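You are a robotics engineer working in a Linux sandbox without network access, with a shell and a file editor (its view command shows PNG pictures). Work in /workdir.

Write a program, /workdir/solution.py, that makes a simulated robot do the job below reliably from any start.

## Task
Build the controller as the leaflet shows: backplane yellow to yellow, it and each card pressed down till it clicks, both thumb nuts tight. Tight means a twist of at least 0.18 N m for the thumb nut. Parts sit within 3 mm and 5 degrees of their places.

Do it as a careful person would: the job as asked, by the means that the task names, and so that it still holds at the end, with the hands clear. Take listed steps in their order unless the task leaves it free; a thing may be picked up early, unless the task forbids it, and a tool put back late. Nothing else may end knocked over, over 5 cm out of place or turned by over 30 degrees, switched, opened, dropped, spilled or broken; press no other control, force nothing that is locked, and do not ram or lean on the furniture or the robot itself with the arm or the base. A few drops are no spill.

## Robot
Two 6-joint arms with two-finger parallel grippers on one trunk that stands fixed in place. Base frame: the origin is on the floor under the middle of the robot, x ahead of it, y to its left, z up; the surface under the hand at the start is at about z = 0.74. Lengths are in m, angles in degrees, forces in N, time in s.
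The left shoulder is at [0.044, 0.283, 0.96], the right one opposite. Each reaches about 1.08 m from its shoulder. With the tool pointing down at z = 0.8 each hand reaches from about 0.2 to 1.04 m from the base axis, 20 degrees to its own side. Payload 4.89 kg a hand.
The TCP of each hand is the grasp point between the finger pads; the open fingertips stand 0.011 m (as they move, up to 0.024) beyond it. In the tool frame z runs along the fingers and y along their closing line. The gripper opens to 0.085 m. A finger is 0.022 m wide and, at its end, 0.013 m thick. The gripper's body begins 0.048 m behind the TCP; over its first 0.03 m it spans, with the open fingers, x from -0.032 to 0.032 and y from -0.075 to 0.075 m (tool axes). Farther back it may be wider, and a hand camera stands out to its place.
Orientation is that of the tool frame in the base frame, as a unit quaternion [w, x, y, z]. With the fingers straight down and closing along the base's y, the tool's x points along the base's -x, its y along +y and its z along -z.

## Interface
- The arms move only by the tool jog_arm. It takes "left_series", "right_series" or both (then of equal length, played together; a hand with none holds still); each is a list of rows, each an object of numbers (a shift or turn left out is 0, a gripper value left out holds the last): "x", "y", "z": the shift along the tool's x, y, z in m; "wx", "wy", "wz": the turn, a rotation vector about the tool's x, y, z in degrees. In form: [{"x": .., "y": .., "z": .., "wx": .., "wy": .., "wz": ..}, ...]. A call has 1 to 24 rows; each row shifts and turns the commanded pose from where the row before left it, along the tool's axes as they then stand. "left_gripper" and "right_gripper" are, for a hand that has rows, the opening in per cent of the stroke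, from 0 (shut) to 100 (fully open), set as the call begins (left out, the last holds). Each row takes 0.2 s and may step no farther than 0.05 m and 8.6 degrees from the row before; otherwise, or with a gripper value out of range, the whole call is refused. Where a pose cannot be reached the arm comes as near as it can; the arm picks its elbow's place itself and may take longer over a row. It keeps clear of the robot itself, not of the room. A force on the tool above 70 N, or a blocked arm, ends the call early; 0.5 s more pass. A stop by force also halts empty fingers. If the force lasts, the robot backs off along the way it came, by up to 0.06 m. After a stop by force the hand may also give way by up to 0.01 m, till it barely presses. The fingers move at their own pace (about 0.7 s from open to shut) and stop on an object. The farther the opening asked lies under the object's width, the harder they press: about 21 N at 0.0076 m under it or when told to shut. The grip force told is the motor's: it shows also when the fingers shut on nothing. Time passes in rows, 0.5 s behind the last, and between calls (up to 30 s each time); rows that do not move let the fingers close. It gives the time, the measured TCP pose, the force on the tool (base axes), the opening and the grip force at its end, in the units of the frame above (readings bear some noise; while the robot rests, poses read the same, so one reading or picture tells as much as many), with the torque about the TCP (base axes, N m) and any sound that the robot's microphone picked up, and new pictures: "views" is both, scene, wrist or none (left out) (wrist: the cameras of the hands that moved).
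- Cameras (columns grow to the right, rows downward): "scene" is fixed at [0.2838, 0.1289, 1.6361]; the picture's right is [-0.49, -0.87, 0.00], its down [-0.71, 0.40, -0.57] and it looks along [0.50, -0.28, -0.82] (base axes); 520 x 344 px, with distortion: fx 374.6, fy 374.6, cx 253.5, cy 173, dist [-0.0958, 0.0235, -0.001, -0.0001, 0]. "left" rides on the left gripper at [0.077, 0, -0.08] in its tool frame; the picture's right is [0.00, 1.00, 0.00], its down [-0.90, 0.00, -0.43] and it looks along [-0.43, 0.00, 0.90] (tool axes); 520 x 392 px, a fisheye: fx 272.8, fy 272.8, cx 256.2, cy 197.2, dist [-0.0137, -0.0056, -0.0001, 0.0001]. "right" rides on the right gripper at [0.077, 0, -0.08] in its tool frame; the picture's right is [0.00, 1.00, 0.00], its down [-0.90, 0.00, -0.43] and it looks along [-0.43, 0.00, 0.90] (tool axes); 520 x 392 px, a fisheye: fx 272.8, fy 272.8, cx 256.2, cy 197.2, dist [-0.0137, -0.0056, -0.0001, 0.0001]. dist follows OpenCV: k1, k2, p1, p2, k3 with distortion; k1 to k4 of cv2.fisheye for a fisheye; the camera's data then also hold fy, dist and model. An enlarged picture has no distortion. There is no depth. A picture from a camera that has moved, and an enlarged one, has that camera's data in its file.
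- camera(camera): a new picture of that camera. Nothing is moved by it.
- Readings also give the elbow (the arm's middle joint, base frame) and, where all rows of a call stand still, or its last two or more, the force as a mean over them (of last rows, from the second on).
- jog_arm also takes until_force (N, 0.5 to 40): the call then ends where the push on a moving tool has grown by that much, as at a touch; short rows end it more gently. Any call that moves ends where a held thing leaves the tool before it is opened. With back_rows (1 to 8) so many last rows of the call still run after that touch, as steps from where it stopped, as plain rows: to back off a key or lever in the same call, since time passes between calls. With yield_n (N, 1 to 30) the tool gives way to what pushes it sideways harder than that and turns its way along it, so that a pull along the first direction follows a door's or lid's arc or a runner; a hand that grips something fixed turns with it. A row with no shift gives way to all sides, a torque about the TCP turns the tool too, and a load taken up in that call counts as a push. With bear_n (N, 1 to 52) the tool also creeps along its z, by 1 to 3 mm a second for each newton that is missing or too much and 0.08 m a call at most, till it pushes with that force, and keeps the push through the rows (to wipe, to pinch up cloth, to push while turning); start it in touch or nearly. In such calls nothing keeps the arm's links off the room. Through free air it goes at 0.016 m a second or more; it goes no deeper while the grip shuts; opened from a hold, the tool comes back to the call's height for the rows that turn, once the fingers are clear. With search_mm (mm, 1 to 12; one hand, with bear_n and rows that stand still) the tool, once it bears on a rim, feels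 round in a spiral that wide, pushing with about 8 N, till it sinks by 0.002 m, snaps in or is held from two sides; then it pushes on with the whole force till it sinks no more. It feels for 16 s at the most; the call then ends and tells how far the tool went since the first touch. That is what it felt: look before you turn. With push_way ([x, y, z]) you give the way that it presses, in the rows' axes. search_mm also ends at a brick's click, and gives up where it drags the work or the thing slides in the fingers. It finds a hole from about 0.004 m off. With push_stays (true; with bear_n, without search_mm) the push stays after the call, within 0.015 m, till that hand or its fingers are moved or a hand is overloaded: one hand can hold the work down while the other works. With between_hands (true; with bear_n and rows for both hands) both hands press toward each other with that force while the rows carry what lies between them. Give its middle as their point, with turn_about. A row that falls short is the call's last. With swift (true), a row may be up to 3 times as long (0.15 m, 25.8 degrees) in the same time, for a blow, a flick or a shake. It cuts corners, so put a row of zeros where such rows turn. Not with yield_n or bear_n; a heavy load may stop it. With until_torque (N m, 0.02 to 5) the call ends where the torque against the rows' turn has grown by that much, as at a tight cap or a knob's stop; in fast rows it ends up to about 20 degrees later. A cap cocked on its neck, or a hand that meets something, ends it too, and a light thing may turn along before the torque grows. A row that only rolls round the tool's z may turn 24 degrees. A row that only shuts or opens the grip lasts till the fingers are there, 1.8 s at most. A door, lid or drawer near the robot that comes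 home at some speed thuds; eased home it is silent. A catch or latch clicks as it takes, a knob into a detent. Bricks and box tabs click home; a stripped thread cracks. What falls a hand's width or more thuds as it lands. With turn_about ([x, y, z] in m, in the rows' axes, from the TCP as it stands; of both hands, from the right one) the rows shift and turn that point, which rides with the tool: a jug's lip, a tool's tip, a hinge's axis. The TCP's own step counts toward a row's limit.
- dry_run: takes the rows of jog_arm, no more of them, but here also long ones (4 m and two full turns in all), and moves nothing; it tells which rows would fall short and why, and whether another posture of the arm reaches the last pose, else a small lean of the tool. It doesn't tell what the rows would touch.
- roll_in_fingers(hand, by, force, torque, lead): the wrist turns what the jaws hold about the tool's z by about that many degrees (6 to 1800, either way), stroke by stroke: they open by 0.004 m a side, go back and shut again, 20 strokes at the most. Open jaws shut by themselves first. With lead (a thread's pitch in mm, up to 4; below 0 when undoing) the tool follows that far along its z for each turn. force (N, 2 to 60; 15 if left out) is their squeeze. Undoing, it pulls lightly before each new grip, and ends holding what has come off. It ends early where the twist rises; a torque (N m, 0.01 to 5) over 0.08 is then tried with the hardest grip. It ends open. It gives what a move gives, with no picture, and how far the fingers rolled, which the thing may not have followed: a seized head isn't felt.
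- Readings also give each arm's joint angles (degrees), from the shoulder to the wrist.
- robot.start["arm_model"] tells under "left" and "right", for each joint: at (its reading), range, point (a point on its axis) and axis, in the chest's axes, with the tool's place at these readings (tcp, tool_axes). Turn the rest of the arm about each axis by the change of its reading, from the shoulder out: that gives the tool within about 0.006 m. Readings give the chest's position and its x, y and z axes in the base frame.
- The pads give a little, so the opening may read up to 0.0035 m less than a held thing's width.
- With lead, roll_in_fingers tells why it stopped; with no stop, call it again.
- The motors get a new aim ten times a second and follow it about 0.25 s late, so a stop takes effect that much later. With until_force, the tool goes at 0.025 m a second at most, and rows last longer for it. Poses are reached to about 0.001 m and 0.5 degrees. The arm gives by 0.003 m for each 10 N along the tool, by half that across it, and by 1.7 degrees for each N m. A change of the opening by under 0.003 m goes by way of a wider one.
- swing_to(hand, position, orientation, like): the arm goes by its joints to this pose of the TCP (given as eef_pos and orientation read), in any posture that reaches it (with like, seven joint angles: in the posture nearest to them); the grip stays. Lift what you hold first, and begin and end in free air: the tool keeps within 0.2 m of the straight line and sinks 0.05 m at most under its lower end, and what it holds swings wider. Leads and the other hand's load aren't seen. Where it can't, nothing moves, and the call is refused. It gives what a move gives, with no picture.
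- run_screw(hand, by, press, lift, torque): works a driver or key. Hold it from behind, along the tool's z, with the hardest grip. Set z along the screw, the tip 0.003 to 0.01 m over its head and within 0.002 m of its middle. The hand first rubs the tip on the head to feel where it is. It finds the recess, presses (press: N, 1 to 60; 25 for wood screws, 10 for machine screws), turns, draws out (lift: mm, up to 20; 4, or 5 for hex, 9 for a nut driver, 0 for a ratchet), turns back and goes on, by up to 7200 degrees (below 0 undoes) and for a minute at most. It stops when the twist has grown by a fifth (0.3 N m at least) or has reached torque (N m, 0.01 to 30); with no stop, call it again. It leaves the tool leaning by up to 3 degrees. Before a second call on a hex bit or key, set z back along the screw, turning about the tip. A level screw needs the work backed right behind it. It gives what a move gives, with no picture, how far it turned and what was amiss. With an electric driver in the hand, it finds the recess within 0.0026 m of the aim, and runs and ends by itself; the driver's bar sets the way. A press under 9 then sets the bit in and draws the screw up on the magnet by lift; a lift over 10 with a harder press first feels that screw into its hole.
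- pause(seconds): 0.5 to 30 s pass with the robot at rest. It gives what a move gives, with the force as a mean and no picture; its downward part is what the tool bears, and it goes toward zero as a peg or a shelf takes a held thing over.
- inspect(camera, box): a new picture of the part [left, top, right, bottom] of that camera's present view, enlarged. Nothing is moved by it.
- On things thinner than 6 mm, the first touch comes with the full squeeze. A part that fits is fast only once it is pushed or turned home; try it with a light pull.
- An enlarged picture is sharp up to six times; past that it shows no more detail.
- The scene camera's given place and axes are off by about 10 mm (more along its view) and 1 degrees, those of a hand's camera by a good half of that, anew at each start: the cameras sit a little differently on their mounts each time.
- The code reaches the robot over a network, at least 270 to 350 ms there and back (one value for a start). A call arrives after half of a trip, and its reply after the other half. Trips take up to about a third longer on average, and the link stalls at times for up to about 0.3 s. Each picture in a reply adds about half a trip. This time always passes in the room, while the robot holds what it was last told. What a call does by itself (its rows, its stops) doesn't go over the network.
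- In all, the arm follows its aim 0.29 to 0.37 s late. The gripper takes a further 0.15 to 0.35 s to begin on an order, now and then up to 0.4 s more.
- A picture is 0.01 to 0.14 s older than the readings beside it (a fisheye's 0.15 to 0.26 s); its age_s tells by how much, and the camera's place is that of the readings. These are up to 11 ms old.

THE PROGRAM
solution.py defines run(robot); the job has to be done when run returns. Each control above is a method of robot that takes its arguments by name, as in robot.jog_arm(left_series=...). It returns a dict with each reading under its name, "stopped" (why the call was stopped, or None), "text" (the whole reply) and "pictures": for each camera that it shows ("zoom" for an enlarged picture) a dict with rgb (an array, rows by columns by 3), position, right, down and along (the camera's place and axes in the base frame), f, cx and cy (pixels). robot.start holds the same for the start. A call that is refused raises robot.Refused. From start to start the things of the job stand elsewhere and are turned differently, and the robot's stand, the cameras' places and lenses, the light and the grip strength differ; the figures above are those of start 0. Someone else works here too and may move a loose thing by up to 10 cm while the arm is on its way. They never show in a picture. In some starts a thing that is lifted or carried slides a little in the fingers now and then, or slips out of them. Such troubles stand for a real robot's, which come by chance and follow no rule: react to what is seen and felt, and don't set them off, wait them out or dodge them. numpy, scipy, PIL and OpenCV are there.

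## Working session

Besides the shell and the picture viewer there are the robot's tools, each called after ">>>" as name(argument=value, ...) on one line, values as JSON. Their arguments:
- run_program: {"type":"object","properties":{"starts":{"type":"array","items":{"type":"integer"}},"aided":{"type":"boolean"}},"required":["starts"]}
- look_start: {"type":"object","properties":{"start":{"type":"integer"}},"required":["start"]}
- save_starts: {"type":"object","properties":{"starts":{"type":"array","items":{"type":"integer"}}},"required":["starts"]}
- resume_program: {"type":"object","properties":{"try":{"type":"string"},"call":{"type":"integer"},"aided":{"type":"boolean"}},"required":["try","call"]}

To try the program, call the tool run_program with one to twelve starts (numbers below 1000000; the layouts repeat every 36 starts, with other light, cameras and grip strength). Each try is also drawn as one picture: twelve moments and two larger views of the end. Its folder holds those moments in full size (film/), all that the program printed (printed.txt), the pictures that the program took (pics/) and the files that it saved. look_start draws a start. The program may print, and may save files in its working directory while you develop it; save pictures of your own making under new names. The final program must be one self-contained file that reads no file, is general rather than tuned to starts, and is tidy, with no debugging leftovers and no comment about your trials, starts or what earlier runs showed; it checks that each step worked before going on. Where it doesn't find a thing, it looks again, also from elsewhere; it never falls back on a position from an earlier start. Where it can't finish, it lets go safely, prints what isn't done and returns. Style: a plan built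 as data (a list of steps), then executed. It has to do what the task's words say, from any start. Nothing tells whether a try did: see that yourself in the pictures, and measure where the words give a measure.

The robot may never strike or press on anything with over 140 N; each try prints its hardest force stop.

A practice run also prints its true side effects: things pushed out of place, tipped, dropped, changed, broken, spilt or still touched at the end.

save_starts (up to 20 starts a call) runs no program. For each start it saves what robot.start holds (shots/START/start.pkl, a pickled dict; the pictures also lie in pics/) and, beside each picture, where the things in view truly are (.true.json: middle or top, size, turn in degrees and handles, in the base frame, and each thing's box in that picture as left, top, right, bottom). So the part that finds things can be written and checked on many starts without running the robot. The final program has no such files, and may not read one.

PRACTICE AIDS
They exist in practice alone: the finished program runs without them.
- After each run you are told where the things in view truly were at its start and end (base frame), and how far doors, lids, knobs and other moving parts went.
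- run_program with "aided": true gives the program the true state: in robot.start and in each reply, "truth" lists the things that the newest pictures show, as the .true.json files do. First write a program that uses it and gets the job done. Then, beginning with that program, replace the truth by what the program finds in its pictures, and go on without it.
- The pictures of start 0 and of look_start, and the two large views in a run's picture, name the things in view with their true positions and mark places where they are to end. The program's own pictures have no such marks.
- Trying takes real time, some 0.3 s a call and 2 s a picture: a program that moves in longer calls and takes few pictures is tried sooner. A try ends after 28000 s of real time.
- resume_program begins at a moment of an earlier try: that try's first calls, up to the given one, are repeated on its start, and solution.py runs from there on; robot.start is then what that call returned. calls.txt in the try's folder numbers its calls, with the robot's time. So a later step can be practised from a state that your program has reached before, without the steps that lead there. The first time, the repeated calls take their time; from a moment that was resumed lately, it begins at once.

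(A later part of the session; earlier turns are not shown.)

```bash
cd /workdir && cat src/c_arm.py src/d_fitting.py
```

```text
# ---------------------------------------------------------------- arms

SHOULDER = {"left": np.array([60.0, 420, 960]), "right": np.array([60.0, -420, 960])}
UPPER_ARM, FOREARM, WRIST_SIDE, WRIST_LINK, HAND_LENGTH = 425.0, 392.0, 134.0, 100.0, 242.0
STROKE = 85.0


def fingertip(opening):
    """How far the fingertips stand beyond the TCP."""
    return float(np.interp(opening, [0, 15, 26, 38, 51, 68, 85], [24, 24, 23.6, 22.7, 21.1, 17, 10.7]))


@dataclass
class Posture:
    """Where the arm's links lie for a pose of the tool, with the elbow up."""
    heading: float
    spare: float
    roll: float
    joints: np.ndarray

    def possible(self, caution=0):
        return self.spare > 6 + caution and abs(self.roll) < 172.5 - caution / 4


def posture(side, T):
    inward = 1 if side == "right" else -1
    wrist = T[:3, 3] - HAND_LENGTH * T[:3, 2]
    away = wrist - SHOULDER[side]
    heading = np.arctan2(away[1], away[0]) - inward * np.arcsin(min(1, WRIST_SIDE / norm(away[:2])))
    ahead = np.array([np.cos(heading), np.sin(heading), 0])
    across = np.array([-ahead[1], ahead[0], 0])
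    link = cross(T[:3, 2], across)
    link /= norm(link)
    knuckle = wrist - WRIST_LINK * link
    end = knuckle - inward * WRIST_SIDE * across
    span = end - SHOULDER[side]
    reach = norm(span)
    along = min(UPPER_ARM, (UPPER_ARM ** 2 - FOREARM ** 2 + reach ** 2) / (2 * reach))
    elbow = SHOULDER[side] + (span * along + cross(span, across) * np.sqrt(UPPER_ARM ** 2 - along ** 2)) / reach
    roll = np.degrees(np.arctan2(-link @ T[:3, 1], -link @ T[:3, 0]))
    spare = min(UPPER_ARM + FOREARM - reach, reach - 230)
    return Posture(np.degrees(heading), spare, roll, np.array([wrist, knuckle, end, elbow]))


def lean_and_yaw(side, T):
    """A tool pose as a yaw within the wrist's range, and a lean from the vertical that turns with it."""
    axis = cross([0, 0, -1.0], T[:3, 2])
    lean = axis / max(norm(axis), 1e-12) * np.degrees(np.arctan2(norm(axis), -T[2, 2]))
    yaw = yaw_of(turn(*-lean) @ T @ DOWN)
    arm = posture(side, T)
    near = arm.heading + arm.roll
    return np.r_[apply(pose(yaw=-yaw), lean), near + wrap(yaw - near)]


def between(side, A, B, step=45.0, angle=8.0):
    """Poses from A to B that never take the wrist through the end of its range."""
    a, b = lean_and_yaw(side, A), lean_and_yaw(side, B)
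    count = int(np.ceil(max(norm(B[:3, 3] - A[:3, 3]) / step, 1.04 * norm(b - a) / angle, 1e-6)))
    poses = []
    for share in np.arange(1, count + 1) / count:
        v = a + (b - a) * share
        poses.append(pose(*A[:3, 3] + (B[:3, 3] - A[:3, 3]) * share, v[3]) @ turn(*v[:3]) @ DOWN)
    return poses


class Arm:
    """One arm. Its moves are relative, so a Kalman filter keeps track of the commanded pose."""

    READING = np.diag([1.0] * 3 + [0.18 ** 2] * 3)

    def __init__(self, robot, side, sounds):
        self.robot, self.side, self.sounds = robot, side, sounds
        self.reply = robot.start
        self.mount, self.table_colour = MOUNT, None
        self.resync()

    def read(self, name):
        return np.array(self.reply[f"{self.side}_{name}"], float)

    @property
    def place(self):
        return self.T

    @property
    def measured(self):
        w, x, y, z = self.read("orientation")
        T = pose(*self.read("eef_pos") * 1000)
        T[:3, :3] = Rotation.from_quat([x, y, z, w]).as_matrix()
        return T

    @property
    def width(self):
        return float(self.read("width")) * 1000

    @property
    def force(self):
        return self.read("ft_force")

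    def resync(self):
        self.T, self.doubt, self.seen_at = self.measured, self.READING.copy(), self.measured

    def advance(self, T):
        x, y, z = np.radians(T[:3, 3] - self.T[:3, 3])
        F = np.eye(6)
        F[:3, 3:] = [[0, z, -y], [-z, 0, x], [y, -x, 0]]
        self.T, self.doubt = T, F @ self.doubt @ F.T + self.READING * 1e-3

    def correct(self):
        """Takes in the newest reading, if it is a fresh one of an unloaded arm."""
        if norm(self.force) > 3.5 or norm(offset(self.seen_at, self.measured)) < 2.5:
            return
        self.seen_at = self.measured
        error = offset(self.T, self.measured)
        if norm(error[:3]) > 7 or norm(error[3:]) > 1.5:
            return self.resync()
        gain = self.doubt @ np.linalg.inv(self.doubt + self.READING)
        self.T, self.doubt = nudged(self.T, gain @ error), self.doubt - gain @ self.doubt

    def listen(self, reply):
        self.sounds.update(re.findall(r"\w+", " ".join(re.findall(r"heard: (.*)", reply["text"]))))
        return reply

    def take(self, reply):
        self.reply = self.listen(reply)
        return reply

    def jog(self, rows, opening=None, **options):
        options[f"{self.side}_series"] = rows
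        if opening is not None:
            options[f"{self.side}_gripper"] = float(np.clip(opening / STROKE * 100, 0, 100))
        return self.take(self.robot.jog_arm(**options))

    def follow(self, poses, opening=None, **options):
        """Goes through the poses, one a row. Tells whether it got to the last."""
        steps = [untwist(inv(A) @ B) for A, B in zip([self.T] + poses, poses)]
        while steps:
            chunk, steps = steps[:24], steps[24:]
            rows = [dict(zip(("x", "y", "z", "wx", "wy", "wz"), map(float, np.r_[v[:3] / 1000, v[3:]])))
                    for v in chunk]
            track = list(itertools.accumulate(map(twist, chunk), np.matmul, initial=self.T))
            reply = self.jog(rows, opening, **options)
            stop = reply["stopped"] or ""
            if "as was asked" in stop and "row's line" in stop:
                row = int(re.search(r"row (\d+)", stop).group(1))
                self.stop_between(track[max(0, row - 3)], track[row])
                return False
            if stop or "out of reach" in reply["text"]:
                self.resync()
                raise Trouble(f"the {self.side} arm was held up ({stop or 'out of reach'})")
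            self.advance(track[-1])
        self.correct()
        return True

    def stop_between(self, A, B):
        way = offset(A, B)
        length = norm(way[:3])
        if length < 0.1:
            return self.resync()
        line = np.r_[way[:3] / length, 0, 0, 0]
        self.advance(nudged(A, way * (offset(A, self.measured) @ line) / length))
        self.doubt += np.outer(line, line) * 1.0

    def move(self, *targets, step=45.0, angle=8.0, rest=1, opening=None, **options):
        poses = [self.T]
        for target in targets:
            poses += between(self.side, poses[-1], target, step, angle)
        return self.follow(poses[1:] + [poses[-1]] * rest, opening, **options)

    def feel(self, target, force, step=4.0):
        """Moves slowly toward the target. Tells whether it met something on the way."""
        return not self.move(target, step=step, angle=2.0, rest=0, until_force=force)

    def grip(self, opening):
        self.jog([{"x": 0.0}] * 2, opening)


# ---------------------------------------------------------------- fitting shapes to pictures

VIEW_DOUBT = (0.5, 0.5, 0.5, 0.1, 0.1, 0.1)
HUES = {"red": (0, 14), "orange": (22, 9), "yellow": (43, 10), "green": (143, 25), "blue": (230, 20)}


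class View:
    """A picture of a hand camera, with the pose that the tool had."""

    def __init__(self, arm, picture):
        self.arm, self.tool, self.opening = arm, arm.T.copy(), arm.width
        self.f, self.centre = picture["f"], np.array([picture["cx"], picture["cy"]])
        self.lens = picture.get("dist") if picture.get("model") == "fisheye" else None
        self.rgb = cv2.GaussianBlur(picture["rgb"].astype(np.float32), (0, 0), 0.7)
        self.tones = 16 * np.sqrt(self.rgb + 4)

    @property
    def camera(self):
        return self.tool @ self.arm.mount

    def frame_of(self, thing):
        """The thing's pose in the camera's frame."""
        return inv(self.arm.mount) @ thing.pose if thing.holder is self.arm else inv(self.camera) @ thing.place

    def project(self, points):
        flat = points[..., :2] / np.maximum(points[..., 2:], 1e-3)
        if self.lens is not None:
            radius = np.maximum(np.linalg.norm(flat, axis=-1, keepdims=True), 1e-9)
            angle = np.arctan(radius)
            flat = flat / radius * angle * np.polyval(np.r_[self.lens[::-1], 1], angle ** 2)
        return flat * self.f + self.centre

    def within(self, pixels, margin=3):
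        inside = ((pixels > margin) & (pixels < np.array(self.rgb.shape[1::-1]) - 1 - margin)).all(-1)
        return inside if self.lens is None else inside & (np.linalg.norm(pixels - self.centre, axis=-1) < 270)

    def clear(self, points, things):
        """Which of the points (camera frame) neither the things nor the hand hide."""
        seen = ~hidden(apply(self.arm.mount, points), self.arm.mount[:3, 3], hand_in_view(self.opening))
        for thing in things:
            back = inv(self.frame_of(thing))
            seen[seen] = ~hidden(apply(back, points[seen]), back[:3, 3], thing.shape.boxes)
        return seen

    def shows(self, points, things):
        """The pixels of the points (camera frame), and which of them are in sight."""
        pixels = self.project(points)
        seen = self.within(pixels)
        seen[seen] = self.clear(points[seen], things)
        return pixels, seen

    def likeness(self, colour):
        """How much each pixel has that colour, from 0 to 1, judged against the table's."""
        hue, tint, light = cv2.split(cv2.cvtColor(self.rgb / self.arm.table_colour, cv2.COLOR_RGB2HSV))
        if colour in HUES:
            middle, width = HUES[colour]
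            return np.exp(-(wrap(hue - middle) / width) ** 2) * ramp(tint, 0.08, 0.3)
        grey = ramp(tint, 0.3, 0.15)
        if colour == "dark":
            return grey * ramp(light, 0.75, 0.55)
        if colour == "white":
            return grey * ramp(light, 0.85, 1.15)
        spread = np.abs(light - cv2.blur(light, (3, 3))) if colour == "even" else cv2.blur(
            np.abs(light - cv2.blur(light, (5, 5))), (3, 3))
        even = ramp(spread, 0.04, 0.01) * ramp(light, 0.5, 0.7)
        return even * (grey if colour == "even" else ramp(tint, 0.1, 0.05))


def ramp(value, zero, one):
    return np.clip((value - zero) / (one - zero), 0, 1)


def sample(image, pixels):
    grid = np.ascontiguousarray(pixels, np.float32).reshape(len(pixels), -1, 2)
    return cv2.remap(image, grid, None, cv2.INTER_LINEAR, borderMode=cv2.BORDER_REPLICATE).reshape(
        pixels.shape[:-1] + image.shape[2:])


class Trace:
    """The pieces of edge that a view shows of a thing and of what it holds, and the picture's edges beside each."""

    def __init__(self, view, thing, things, reach):
        self.view, self.thing, self.frame = view, thing, view.frame_of(thing)
        riders = [apply(rider.pose, rider.shape.pieces) for rider in things if rider.holder is thing]
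        ends = apply(self.frame, np.concatenate([thing.shape.pieces] + riders))
        pixels = view.project(ends)
        run = pixels[:, 1] - pixels[:, 0]
        shown = view.within(pixels).all(1) & (np.linalg.norm(run, axis=1) > 2)
        if thing.shape is not PADS:
            shown[shown] = view.clear(ends[shown].reshape(-1, 3), things).reshape(-1, 2).all(1)
        self.count = int(shown.sum())
        if not self.count:
            return
        self.points, pixels, run = ends[shown].mean(1), pixels[shown], run[shown]
        normal = run[:, ::-1] * [-1, 1] / np.linalg.norm(run, axis=1, keepdims=True)
        middle = view.project(self.points)
        self.slope = np.stack([((view.project(self.points + 0.01 * axis) - middle) * normal).sum(1) / 0.01
                               for axis in np.eye(3)], 1)
        beside = np.arange(-reach - 1.0, reach + 1.1, 0.5)
        strip = (middle[:, None, None] + run[:, None, None] * np.linspace(-0.5, 0.5, 7)[:, None, None]
                 + normal[:, None, None] * beside[:, None])
        profile = sample(view.tones, strip).mean(1)
        steep = np.linalg.norm(profile[:, 2:] - profile[:, :-2], axis=2)
        before, here, after = steep[:, :-2], steep[:, 1:-1], steep[:, 2:]
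        self.strength = np.minimum(here / 14, 1) * ((here >= before) & (here > after) & (here > 2.5))
        self.beside = beside[2:-2] + np.clip(0.25 * (before - after) / np.minimum(before - 2 * here + after, -1e-6),
                                             -0.25, 0.25)
        self.reach = reach

    def lever(self, frame):
        """Pixels that each piece moves for a twist of its thing in that frame (given in the camera's)."""
        slope = self.slope @ frame[:3, :3]
        return np.c_[slope, np.radians(np.cross(apply(inv(frame), self.points), slope))]

    def nearest(self):
        """How far beside each piece its edge lies, and how plain that is."""
        best = (np.sqrt(self.strength) * np.exp(-2 * (self.beside / self.reach) ** 2)).argmax(1)
        rows = np.arange(self.count)
        return self.beside[rows, best], self.strength[rows, best]

    def votes(self, twists):
        """How many pieces meet an edge after each of these twists of the thing."""
        echo = cv2.GaussianBlur(self.strength.astype(np.float32), (0, 0), 2.5, sigmaY=0.01)
        echo = np.pad(echo - echo.mean(1, keepdims=True), ((0, 0), (1, 1)))
        shifts = (twists @ self.lever(self.frame).T).astype(np.float32)
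        columns = np.clip(np.rint(2 * shifts + echo.shape[1] // 2), 0, echo.shape[1] - 1).astype(np.int16)
        return echo[np.arange(self.count), columns].sum(1)


def traces_of(views, wanted, things, reach):
    traces = [Trace(view, thing, things, reach) for view in views for thing in wanted]
    return [trace for trace in traces if trace.count]


def sweep(view, thing, things, spans, count=1):
    """Poses of the thing, within spans of its own axes, at which many of its edges meet the picture's."""
    spans = np.array(spans, float)
    probe = Trace(view, thing, things, 1)
    if not probe.count:
        return [thing.pose]
    pixels = np.abs(probe.lever(probe.frame)) * spans
    steps = np.minimum(np.ceil(np.percentile(pixels, 75, axis=0) / 1.5), 15).astype(int)
    grid = np.array(list(itertools.product(*(np.arange(-n, n + 1) for n in steps))))
    shares = grid / np.maximum(steps, 1)
    trace = Trace(view, thing, things, int(min(np.percentile(pixels.sum(1), 90), 70)) + 3)
    votes = trace.votes(shares * spans)
    votes, poses = votes - 0.03 * votes.max() * (shares ** 2).sum(1), []
    for _ in range(count):
        best = votes.argmax()
        poses.append(thing.pose @ twist(spans * shares[best]))
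        votes[np.abs(grid - grid[best]).max(1) < 3] = -np.inf
    return poses


def fit(views, wanted, things, reaches=(5, 4, 3, 2, 2), mount_doubt=None):
    """Moves the wanted things, each within its doubt, till their edges lie on those of the views.

    With mount_doubt the camera's mount and the views' poses are fitted too.
    """
    doubts = [doubt for doubt in wanted.values()]
    if mount_doubt is not None:
        doubts += [VIEW_DOUBT] * len(views) + [mount_doubt]
    prior = np.diag(np.maximum(np.concatenate(doubts), 1e-4) ** -2.0)
    moved = np.zeros(len(prior))
    for reach in reaches:
        traces = traces_of(views, wanted, things, reach)
        if not traces:
            return
        blocks = []
        for trace in traces:
            block = np.zeros((trace.count, len(doubts), 6))
            block[:, list(wanted).index(trace.thing)] = trace.lever(trace.frame)
            if mount_doubt is not None:
                block[:, -1] = -trace.lever(np.eye(4))
                if trace.thing.holder is not trace.view.arm:
                    block[:, len(wanted) + views.index(trace.view)] = -trace.lever(inv(trace.view.arm.mount))
            blocks.append(block.reshape(trace.count, -1))
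        J = np.concatenate(blocks)
        gaps, trust = np.concatenate([trace.nearest() for trace in traces], axis=1)
        step = np.zeros(len(prior))
        for _ in range(6):
            weighted = J.T * trust / (1 + ((gaps - J @ step) / (0.22 * reach)) ** 2)
            step = np.linalg.solve(weighted @ J + prior, weighted @ gaps - prior @ moved)
        moved += step
        twists = [twist(v) for v in step.reshape(-1, 6)]
        for thing, change in zip(wanted, twists):
            thing.pose = thing.pose @ change
        if mount_doubt is not None:
            for view, change in zip(views, twists[len(wanted):]):
                view.tool = view.tool @ change
            views[0].arm.mount = views[0].arm.mount @ twists[-1]


def support(views, thing, things):
    """The share of the thing's edges in view that lie on edges of the pictures."""
    found = [trace.nearest() for trace in traces_of(views, [thing], things, 3)]
    gaps, trust = np.concatenate(found + [np.zeros((2, 2))], axis=1)
    return float(np.mean((np.abs(gaps) < 1.2) * np.minimum(2 * trust, 1)))


def match(view, thing, things, spans, doubt):
    """Moves the thing to the pose within the spans that the view supports best."""
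    trials = []
    for thing.pose in [thing.pose] + sweep(view, thing, things, spans, 4):
        fit([view], {thing: doubt}, things, (6, 4, 3, 2, 2))
        trials.append((support([view], thing, things) + 0.02 * (not trials), thing.pose))
    thing.pose = max(trials, key=lambda trial: trial[0])[1]


def colour_match(views, thing, things, default=0):
    """How well the thing's coloured spots agree with the views, by the worst colour in sight; else the default."""
    matches = []
    for colour, points in thing.shape.colours.items():
        values = []
        for view in views:
            pixels, seen = view.shows(apply(view.frame_of(thing), points), things)
            values += list(sample(view.likeness(colour), pixels[:, None])[seen, 0])
        if values:
            matches.append(np.mean(values))
    return float(min(matches, default=default))


def recognised(views, thing, things):
    return support(views, thing, things) > 0.5 and colour_match(views, thing, things, 1) > 0.12


def calibrate(view):
    """Finds where the camera sits on its hand from a view of the open fingers. Tells how well that went."""
    arm = view.arm
    pads = Thing("pads", PADS, np.eye(4), arm)
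    trials = []
    for depth in range(-20, 21, 4):
        arm.mount = MOUNT @ pose(z=depth)
        arm.mount = inv(sweep(view, pads, [], (10, 10, 0, 0, 0, 0))[0]) @ arm.mount
        fit([view], {pads: np.zeros(6)}, [], (8, 6, 4, 3, 2, 2), mount_doubt=(3, 3, 3, 0.7, 0.7, 0.7))
        trials.append((support([view], pads, []), arm.mount))
    share, arm.mount = max(trials, key=lambda trial: trial[0])
    return share


# ---------------------------------------------------------------- searching the table

CELL = 3.0
BENCH = np.stack(np.meshgrid(np.arange(480, 1170, CELL), np.arange(-840, 480, CELL), indexing="ij"), -1)


def bench_map(views, things, height, feature):
    """A feature of the views, laid on the level plane at that height and averaged. It is 0 where none sees."""
    points = np.dstack([BENCH, np.full(BENCH.shape[:2], TABLE + height)])
    total = weights = 0
    for view in views:
        local = apply(inv(view.camera), points)
        coarse = local[1::3, 1::3]
        seen = view.shows(coarse.reshape(-1, 3), things)[1].reshape(coarse.shape[:2])
        weight = cv2.resize(seen.astype(np.float32), BENCH.shape[1::-1]) ** 2 / (local ** 2).sum(2) ** 2
        total, weights = total + weight * feature(view, view.project(local)), weights + weight
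    return total / np.maximum(weights, 1e-20)


def edge_feature(view, pixels):
    """Edges as complex numbers: their plainness, turned by twice their direction."""
    tones = sample(view.tones, pixels)
    square = ((cv2.Sobel(tones, -1, 0, 1) + 1j * cv2.Sobel(tones, -1, 1, 0)) ** 2).mean(2)
    return -square / (np.abs(square) + 40 ** 2)


def seen_from_above(shape):
    """The middles and directions of a shape's level edges that show from above, grouped by height."""
    pieces = shape.pieces[np.abs(shape.pieces[:, 0, 2] - shape.pieces[:, 1, 2]) < 0.1]
    pieces = pieces[~hidden(pieces.mean(1) + [0, 0, 0.3], np.array([0, 0, 1e6]), shape.boxes * [1.001, 1.001, 1])]
    pieces = pieces[::max(1, len(pieces) // 120)]
    middles, runs = pieces.mean(1), pieces[:, 1] - pieces[:, 0]
    return middles, np.exp(2j * np.arctan2(runs[:, 1], runs[:, 0]))


def search(views, shape, things, count=4):
    """Likely poses of a shape that stands on the table, the best first."""
    middles, directions = seen_from_above(shape)
    levels = np.round(middles[:, 2] / 5) * 5
    edges = {level: bench_map(views, things, level, edge_feature) for level in set(levels)}
    margin = 50
    edges = {level: [np.pad(cv2.GaussianBlur(part.astype(np.float32), (0, 0), 0.7), margin)
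                     for part in (image.real, image.imag)] for level, image in edges.items()}
    layers = []
    for colour, points in shape.colours.items():
        image = bench_map(views, things, points[0, 2], lambda view, pixels: sample(view.likeness(colour), pixels))
        layers.append((np.pad(image.astype(np.float32), margin), points, 0.5 / len(points) / len(shape.colours)))
    rows, columns = BENCH.shape[:2]
    best, best_yaw = np.zeros((rows, columns), np.float32), np.zeros((rows, columns))
    for yaw in np.arange(0, 360, 360 if shape is NUT else 2.5):
        score = np.zeros((rows, columns), np.float32)

        def add(image, point, weight):
            i, j = np.rint(apply(pose(yaw=yaw), point)[:2] / CELL).astype(int) + margin
            cv2.scaleAdd(image[i:i + rows, j:j + columns], weight, score, score)

        for middle, level, direction in zip(middles, levels, directions * np.exp(2j * np.radians(yaw))):
            add(edges[level][0], middle, direction.real / len(middles))
            add(edges[level][1], middle, direction.imag / len(middles))
        for image, points, weight in layers:
            for point in points:
                add(image, point, weight)
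        best_yaw[score > best], best = yaw, np.maximum(best, score)
    poses = []
    for _ in range(count):
        cell = np.unravel_index(best.argmax(), best.shape)
        poses.append((float(best[cell]), pose(*BENCH[cell], TABLE, best_yaw[cell])))
        best[np.linalg.norm(BENCH - BENCH[cell], axis=2) < 25] = 0
    return poses


def table_colour(views):
    """The colour of the table, which fills most of the bench."""
    points = np.c_[BENCH[70:160:3, ::3].reshape(-1, 2), np.full(BENCH[70:160:3, ::3].size // 2, TABLE)]
    colours = []
    for view in views:
        pixels, seen = view.shows(apply(inv(view.camera), points), [])
        colours.append(sample(view.rgb, pixels[seen][:, None])[:, 0])
    return np.median(np.concatenate(colours), axis=0)
```

```bash
cd /workdir && cat src/e_planning.py src/f_plan.py src/g_bench.py
```

```text
# ---------------------------------------------------------------- room to move

OVERHEAD = TABLE + 140
BENCH_TOP = Thing("table", Shape([box(2000, 2000, (-50, 0))], spacing=4000), pose(z=TABLE))


def gap(boxes, others, frame):
    """The least distance between two sets of boxes, of which the second lies in that frame."""
    R = frame[:3, :3]
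    half, other_half = (boxes[:, 1] - boxes[:, 0])[:, None] / 2, (others[:, 1] - others[:, 0]) / 2
    apart = apply(frame, others.mean(1)) - boxes.mean(1)[:, None]
    along_own = np.abs(apart) - half - other_half @ np.abs(R).T
    along_other = np.abs(apart @ R) - other_half - half @ np.abs(R)
    return float(np.maximum(along_own.max(2), along_other.max(2)).min())


def clearance(boxes, frame, things):
    back = inv(frame)
    return min((gap(boxes, thing.shape.boxes, back @ thing.place) for thing in things), default=np.inf)


def finger_boxes(opening):
    inner, tip = opening / 2, fingertip(opening)
    return np.array(mirrored("y", box(7, (inner, inner + 7), (tip - 4, tip)),
                             box(11, (inner, inner + 13), (tip - 38, tip - 4))))


def hand_boxes(opening):
    inner, tip = opening / 2, fingertip(opening)
    return np.array([box(20, inner + 20, (-50, tip - 34)), box(15, inner + 38, (-50, tip - 42)),
                     box(20, 76, (-120, -42)), box(38, 45, (-240, -48)), box((-56, 102), 25, (-125, -72))])


def wrist_boxes(side, T):
    wrist, knuckle, end, elbow = posture(side, T).joints
    points = [wrist, knuckle, (knuckle + end) / 2, end, 0.8 * end + 0.2 * elbow]
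    return np.array([[point - 56, point + 56] for point in points])


def has_room(side, T, opening, things, finger_room, hand_room):
    return (clearance(hand_boxes(opening), T, things + [BENCH_TOP]) > hand_room
            and clearance(finger_boxes(opening), T, things) > finger_room
            and clearance(wrist_boxes(side, T), np.eye(4), things + [BENCH_TOP]) > 8)


def strain(side, T, rise):
    """How near the arm is to its limits, at this pose and that much above it."""
    arms = posture(side, T), posture(side, raised(T, rise))
    if not all(arm.possible() for arm in arms):
        return np.inf
    return max(0.25 * max(0, 45 - arm.spare) + 0.2 * max(0, abs(arm.roll) - 140) + 0.01 * abs(arm.roll) for arm in arms)


def passable(side, T, load, wall):
    """The pose nearest to T at which the hand and its load are over all things, within reach and off the wall."""
    bodies = [(np.r_[finger_boxes(0), hand_boxes(STROKE)], np.eye(4))] + [(t.shape.boxes, t.pose) for t in load]
    lowest = min(apply(T @ frame, corners(b))[:, 2].min() for boxes, frame in bodies for b in boxes)
    T = raised(T, max(0.0, OVERHEAD - lowest))
    for _ in range(60):
        if posture(side, T).spare > 6 and all(clearance(boxes, T @ frame, wall) > 6 for boxes, frame in bodies):
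            break
        back = (SHOULDER[side] - T[:3, 3])[:2]
        T = pose(*back * 4 / norm(back)) @ T
    return T


# ---------------------------------------------------------------- the plan

@dataclass(frozen=True)
class Hold:
    """How a kind of thing is gripped."""
    grips: tuple        # x, y, z of the fingertips and yaw of the tool in the thing's frame
    width: float        # of the thing there
    opening: float      # of the fingers as they come
    release: float      # of the fingers as they go
    rise: float         # the way straight up that frees the thing
    lean: int           # the most that the tool may lean about its closing line
    spins: tuple = (0,)  # yaws that leave the thing as it was


@dataclass(frozen=True)
class Step:
    """A part and its seat in the cage."""
    name: str
    shape: Shape
    hold: Hold
    x: float
    z: float
    entry: float        # the height over the seat at which it begins to slide in
    finish: str         # "click", "rest" or "screw"

    @property
    def lean(self):
        return 0 if self.finish == "screw" else self.hold.lean


def either_way(*points):
    return tuple((*point, yaw) for point in points for yaw in (90, -90))


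BY_CONNECTORS = Hold(either_way((0, -2, 2.8)), 38.3, 43, 43, 95, 25)
BY_CARD_HANDLE = Hold(either_way((0, 0, 75)), 12.2, 26, 13.2, 90, 40)
BY_FAN_HANDLE = Hold(either_way((0, 0, 82)), 11.9, 26, 16, 95, 35)
BY_FILTER_SIDE = Hold(either_way((0, 30, 70), (0, -30, 70)), 7.9, 26, 12, 95, 35)
ACROSS_BAR = Hold(((-28, 0, 1, 0), (-50, 0, 1, 0)), 18.2, 30, 28, 25, 30, (0, 180))
ACROSS_NUT = Hold(((0, 0, 1.5, 0),), 26.6, 42, 40, 25, 50, tuple(range(0, 360, 20)))
BY_RAIL = Hold(tuple((x, y, 44, yaw) for x in (-14, 14) for y in (-52.2, 52.2) for yaw in (0, 180)),
               11.6, 28, 28, 25, 25)

ON_CONNECTOR = Hold(either_way((14, -6, 11.2)), 0, 0, 0, 25, 25)
ON_HANDLE = Hold(either_way((0, 0, 86.6)), 0, 0, 0, 25, 35)

PLAN = [
    Step("backplane", BACKPLANE, BY_CONNECTORS, -28, 11, 4, "click"),
    *(Step(f"{name} card", CARDS[name], BY_CARD_HANDLE, slot, 14.5, 38, "click")
      for name, slot in zip(("red", "blue", "white", "green", "green", "yellow"), CARD_SLOTS)),
    Step("air filter", FILTER, BY_FILTER_SIDE, FILTER_SLOT, 8, 51, "rest"),
    Step("fan cassette", FAN, BY_FAN_HANDLE, FAN_SLOT, 8, 51, "rest"),
    Step("retaining bar", BAR, ACROSS_BAR, 0, 102, 16, "rest"),
    *(Step("thumb nut", NUT, ACROSS_NUT, x, 118, 0, "screw") for x in (-STUD, STUD)),
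]


# ---------------------------------------------------------------- the bench

ON_TABLE = (5, 5, 0.7, 0.15, 0.15, 3)
RAKE_GAP = 8


def on_table(T):
    return pose(*T[:2, 3], TABLE, yaw_of(T))


def cells(points):
    """The indices in the maps of the bench of these points."""
    index = np.rint((points[..., :2] - BENCH[0, 0]) / CELL).astype(int)
    return tuple(np.moveaxis(np.clip(index, 0, np.array(BENCH.shape[:2]) - 1), -1, 0))


def block(thing, margin=0):
    """A solid block around the thing."""
    return Thing(thing.name, Shape([thing.shape.bounds + [[-margin], [margin]]], spacing=400), thing.place)


def covered(things):
    """A map of the table under the things."""
    mask = np.zeros(BENCH.shape[:2], np.uint8)
    for thing in things:
        rows, columns = cells(apply(thing.place, corners(thing.shape.bounds)))
        cv2.fillConvexPoly(mask, cv2.convexHull(np.c_[columns, rows].astype(np.int32)), 1)
    return mask > 0


def footprint(shape, inset=0):
    (x0, y0, _), (x1, y1, _) = shape.bounds + [[inset], [-inset]]
    return np.array(spots(np.linspace(x0, x1, 9), np.linspace(y0, y1, 3), 0))


def grasp_of(grip, lean, width):
    """The tool's pose with the lowest corner of the fingertips at the height of the grip."""
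    x, y, z, yaw = grip
    c, s = np.cos(np.radians(lean)), abs(np.sin(np.radians(lean)))
    return pose(x, y, z + max(9 * c + 7 * s, 5 * c + 11 * s), yaw) @ DOWN @ turn(y=lean) @ pose(z=9 - fingertip(width))


@dataclass
class Move:
    """A way to take a thing to a goal: "carry" it, "drag" it in the grip or "rake" it with open fingers."""
    manner: str
    thing: Thing
    hold: Hold
    side: str
    spin: float
    grasp: np.ndarray
    effort: float
    goal: np.ndarray = None


class Bench:
    """What lies where, and how it can be reached."""

    def __init__(self):
        self.cage = Thing("cage", CAGE)
        self.parts = [Thing(step.name, step.shape, step=step) for step in PLAN]
        self.sought = [self.cage, Thing("card rack", LOADED_RACK), Thing("cassette stand", LOADED_STAND),
                       *(part for part in self.parts if part.shape in (BACKPLANE, BAR, NUT))]
        self.things, self.wall, self.table = [], [], None
        self.caution = 0

    def others(self, *things):
        return [other for other in self.things + self.wall if other not in things]

    def loose(self):
        return [thing for thing in self.things if thing.step and not thing.holder]

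    def to_do(self):
        return [part for part in self.parts if part.holder is not self.cage]

    @contextlib.contextmanager
    def supposing(self, thing, place, without=()):
        before = thing.pose, self.things
        thing.pose, self.things = place, [other for other in self.things if other not in without]
        try:
            yield
        finally:
            thing.pose, self.things = before

    # ---- seeing

    def find(self, views, thing):
        """Searches the table for the thing. Tells whether it is there."""
        own = [part for part in self.things if part.holder is thing]
        others, before = self.others(thing, *own, *self.wall), thing.pose
        for score, thing.pose in search(views, thing.shape, others):
            if score > 0.6 and clearance(thing.shape.boxes, thing.pose, others) > -8:
                fit(views, {thing: ON_TABLE}, others + own + [thing], (7, 5, 4, 3, 2, 2))
                if recognised(views, thing, others + own + [thing]):
                    thing.pose = on_table(thing.pose)
                    return True
        thing.pose = before
        return False

    def survey(self, views):
        """Looks for all that is still sought, and maps the table once all is found."""
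        for thing in list(self.sought):
            if self.find(views, thing):
                self.sought.remove(thing)
                self.things.append(thing)
                if thing.shape is LOADED_RACK:
                    self.unpack(views, thing, RACK, RACK_SLOTS, list(CARDS.values()), (0, 180))
                elif thing.shape is LOADED_STAND:
                    self.unpack(views, thing, STAND, STAND_SLOTS, (FAN, FILTER), (0,))
        if not self.sought:
            self.map_table(views)

    def unpack(self, views, holder, empty, slots, kinds, spins):
        """Tells by their colours which parts stand in the holder's slots, and which way they face."""
        parts = [part for part in self.parts if part.shape in kinds]
        places, trials = [pose(slot, 0, HOLDER_FLOOR) for slot in slots], []
        for holder.pose in [holder.pose @ pose(yaw=spin) for spin in spins]:
            matches = np.array([[colour_match(views, replace(part, pose=place, holder=holder), self.things)
                                 for place in places] for part in parts])
            rows, columns = linear_sum_assignment(matches, maximize=True)
            trials.append((matches[rows, columns].sum(), holder.pose, columns))
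        _, holder.pose, columns = max(trials, key=lambda trial: trial[0])
        holder.shape = empty
        for part, column in zip(parts, columns):
            part.pose, part.holder = places[column], holder
        self.things += parts

    def map_table(self, views):
        """Maps the free table, and takes whatever stands behind it, such as the leaflet, for a sloping wall."""
        blocks = [block(thing, 10) for thing in self.things]
        bare = bench_map(views, blocks, 0, lambda view, pixels: sample(view.likeness("bare"), pixels) - 0.4)
        foreign = cv2.morphologyEx((bare < 0).astype(np.uint8), cv2.MORPH_OPEN, np.ones((3, 3)))
        _, labels, stats, _ = cv2.connectedComponentsWithStats(foreign)
        foreign = (labels > 0) & (stats[labels, cv2.CC_STAT_AREA] > 250)
        labels = cv2.connectedComponents((~foreign).astype(np.uint8), connectivity=4)[1]
        begun = np.cumsum((bare > 0.3) | covered(self.things), axis=0) > 0
        self.table = (labels == labels[cells(self.cage.pose[:3, 3])]) & begun
        inland = cv2.erode(self.table.astype(np.uint8), np.ones((1, 21)))
        behind = foreign & (np.cumsum(inland, axis=0) > 60)
        front = np.where(behind, BENCH[..., 0], 1400).min(0).reshape(-1, 10).min(1)
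        usual = median_filter(front, 5)
        boxes = [box((x + back, x + 300), (y, y + 10 * CELL), (0, top))
                 for x, y in zip(np.clip(front, usual - 15, usual), BENCH[0, ::10, 1])
                 for back, top in ((-4, 50), (25, 130), (70, 270))]
        self.wall = [Thing("wall", Shape(boxes, spacing=400), pose(z=TABLE))]

    # ---- reaching

    def fits(self, move, place, opening, things):
        """Whether the arm can hold the thing at that place. In a slot or a seat the hand has less room."""
        T = place @ move.grasp
        room = (3 + self.caution,) * 2 if place[2, 3] < TABLE + 3 else (-1.5, 3)
        return (all(posture(move.side, raised(T, up)).possible(self.caution) for up in (0, move.hold.rise))
                and has_room(move.side, T, opening, things, *room))

    def takes(self, thing, hold, lean, things, manner="carry"):
        """The ways to grip the thing where it lies, the easiest first."""
        moves = []
        for side, spin, grip, angle in itertools.product(SIDES, hold.spins, hold.grips, range(-lean, lean + 1, 5)):
            grasp = grasp_of(grip, angle, hold.width)
            effort = abs(angle) + 0.4 * abs(grip[0]) + strain(side, thing.place @ pose(yaw=spin) @ grasp, hold.rise)
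            if effort < np.inf:
                moves.append(Move(manner, thing, hold, side, spin, grasp, effort))
        return (move for move in sorted(moves, key=lambda move: move.effort)
                if self.fits(move, thing.place @ pose(yaw=move.spin), hold.opening, things))

    def easiest(self, takes, goal, things):
        """The easiest move that begins with one of the takes and ends at the goal."""
        moves = [replace(take, goal=end, effort=take.effort + strain(take.side, end @ take.grasp, take.hold.rise))
                 for take in takes for end in (goal @ pose(yaw=spin) for spin in take.hold.spins)]
        return next((move for move in sorted(moves, key=lambda move: move.effort)
                     if move.effort < np.inf and self.fits(move, move.goal, move.hold.release, things)), None)

    def seat(self, part):
        return self.cage.pose @ pose(part.step.x, 0, part.step.z)

    def route(self, part, later=False):
        """The move that takes the part straight to its seat, now or later, when the cage is full."""
        things = self.others(part)
        full = [Thing("cage", FULL_CAGE, self.cage.pose)] if later and part is not self.parts[0] else []
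        takes = self.takes(part, part.step.hold, part.step.lean, things + full)
        return self.easiest(takes, self.seat(part), things)

    def can_take(self, part):
        return any(self.takes(part, part.step.hold, part.step.hold.lean, self.others(part)))

    def can_seat(self, part):
        if part.holder:
            return bool(self.route(part))
        seated, hold = replace(part, pose=self.seat(part)), replace(part.step.hold, opening=part.step.hold.release)
        return any(self.takes(seated, hold, part.step.lean, self.others(part)))

    def out_of_reach(self, likely=None):
        """A part that cannot be got at or got into its seat with the cage where it is."""
        for part in sorted(self.to_do(), key=lambda part: part is not likely):
            if not (self.can_seat(part) and (part not in self.loose() or self.can_take(part) or self.raking(part))):
                return part
        return None

    # ---- making room

    def staging(self, part, keep_free=()):
        """The move that lays a loose part on a free spot from which it can go straight to its seat."""
        things = self.others(part) + list(keep_free)
        takes = list(itertools.islice(self.takes(part, part.step.hold, part.step.hold.lean, self.others(part)), 8))
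        room = cv2.distanceTransform((self.table & ~covered(things)).astype(np.uint8), cv2.DIST_L2, 3) * CELL
        middles, candidates = BENCH[::6, ::6].reshape(-1, 2), []
        reach = np.min([np.linalg.norm(middles - shoulder[:2], axis=1) for shoulder in SHOULDER.values()], 0)
        effort = np.linalg.norm(middles - part.pose[:2, 3], axis=1) + 4 * np.maximum(0, reach - 820)
        for yaw in range(0, part.step.hold.spins[1:2] and part.step.hold.spins[1] or 360, 20) if takes else ():
            free = room[cells(middles[:, None] + apply(pose(yaw=yaw), footprint(part.shape))[:, :2])].min(1)
            candidates += [(effort[k] + 12 * max(0, 55 - free[k]), *middles[k], yaw)
                           for k in np.flatnonzero((free > 24) & (reach < 900))]
        for _, x, y, yaw in sorted(candidates)[:800]:
            move = self.easiest(takes, pose(x, y, TABLE, yaw), things)
            if move:
                with self.supposing(part, move.goal):
                    if keep_free or self.route(part, later=True):
                        return move
        return None

    def raking(self, part):
        """The move that pulls the bar across the table, with the open fingers behind it, to where it can be gripped."""
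        things = self.others(part)
        for way in (1, -1) if part.shape is BAR else ():
            hold = Hold(either_way((0, -(20 + RAKE_GAP) * way, 1.5)), STROKE, STROKE, STROKE, 25, 40)
            takes = list(itertools.islice(self.takes(part, hold, hold.lean, things, "rake"), 6))
            for pull, skew in itertools.product(range(20, 160, 12), (0, 0.25, -0.25, 0.5, -0.5)) if takes else ():
                track = [part.pose @ pose(skew * far, way * far) for far in (pull / 2, pull, pull + RAKE_GAP)]
                if min(clearance(BAR.boxes, place, things) for place in track[:2]) < 6:
                    continue
                with self.supposing(part, track[1]):
                    move = self.can_take(part) and self.easiest(takes, track[2], things)
                if move:
                    return move
        return None

    def dragging(self):
        """The next move toward a place of the cage that serves: its drag, or that of a part out of its way."""
        cage, loose = self.cage, self.loose()
        fixed = [thing for thing in self.others(cage, *loose) if thing.holder is not cage]
        solid = block(cage)
        least = min(8.0, clearance(solid.shape.boxes, cage.pose, fixed) - 1)
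        shifts, likely = sorted(itertools.product(range(-160, 161, 20), repeat=2), key=norm)[1:], None
        for overhang, shift in itertools.product((-10, 25), shifts):
            track = [replace(solid, pose=pose(*np.multiply(shift, share)) @ cage.pose) for share in (1, 0.7, 0.4, 0.1)]
            if (not self.table[cells(apply(track[0].pose, footprint(CAGE, overhang)))].all()
                    or min(clearance(solid.shape.boxes, on.pose, fixed) for on in track) < least):
                continue
            blocking = [part for part in loose if clearance(part.shape.boxes, part.pose, track)
                        < min(18, clearance(part.shape.boxes, part.pose, [solid]) - 1)]
            with self.supposing(cage, track[0].pose, without=blocking):
                likely = self.out_of_reach(likely)
            if likely:
                continue
            takes = self.takes(cage, BY_RAIL, BY_RAIL.lean, self.others(cage), "drag")
            move = self.easiest(takes, track[0].pose, fixed)
            move = move and blocking and self.staging(blocking[0], track) or not blocking and move
            if move:
                return move
        return None

    def preparation(self):
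        """The next move that has to be made before the cage is filled, if any. It leaves some reach to spare."""
        self.caution = 4
        moves = (self.staging(part) or self.raking(part) for part in self.loose() if not self.route(part, later=True))
        move = self.out_of_reach() and self.dragging() or next(filter(None, moves), None)
        self.caution = 0
        return move
```

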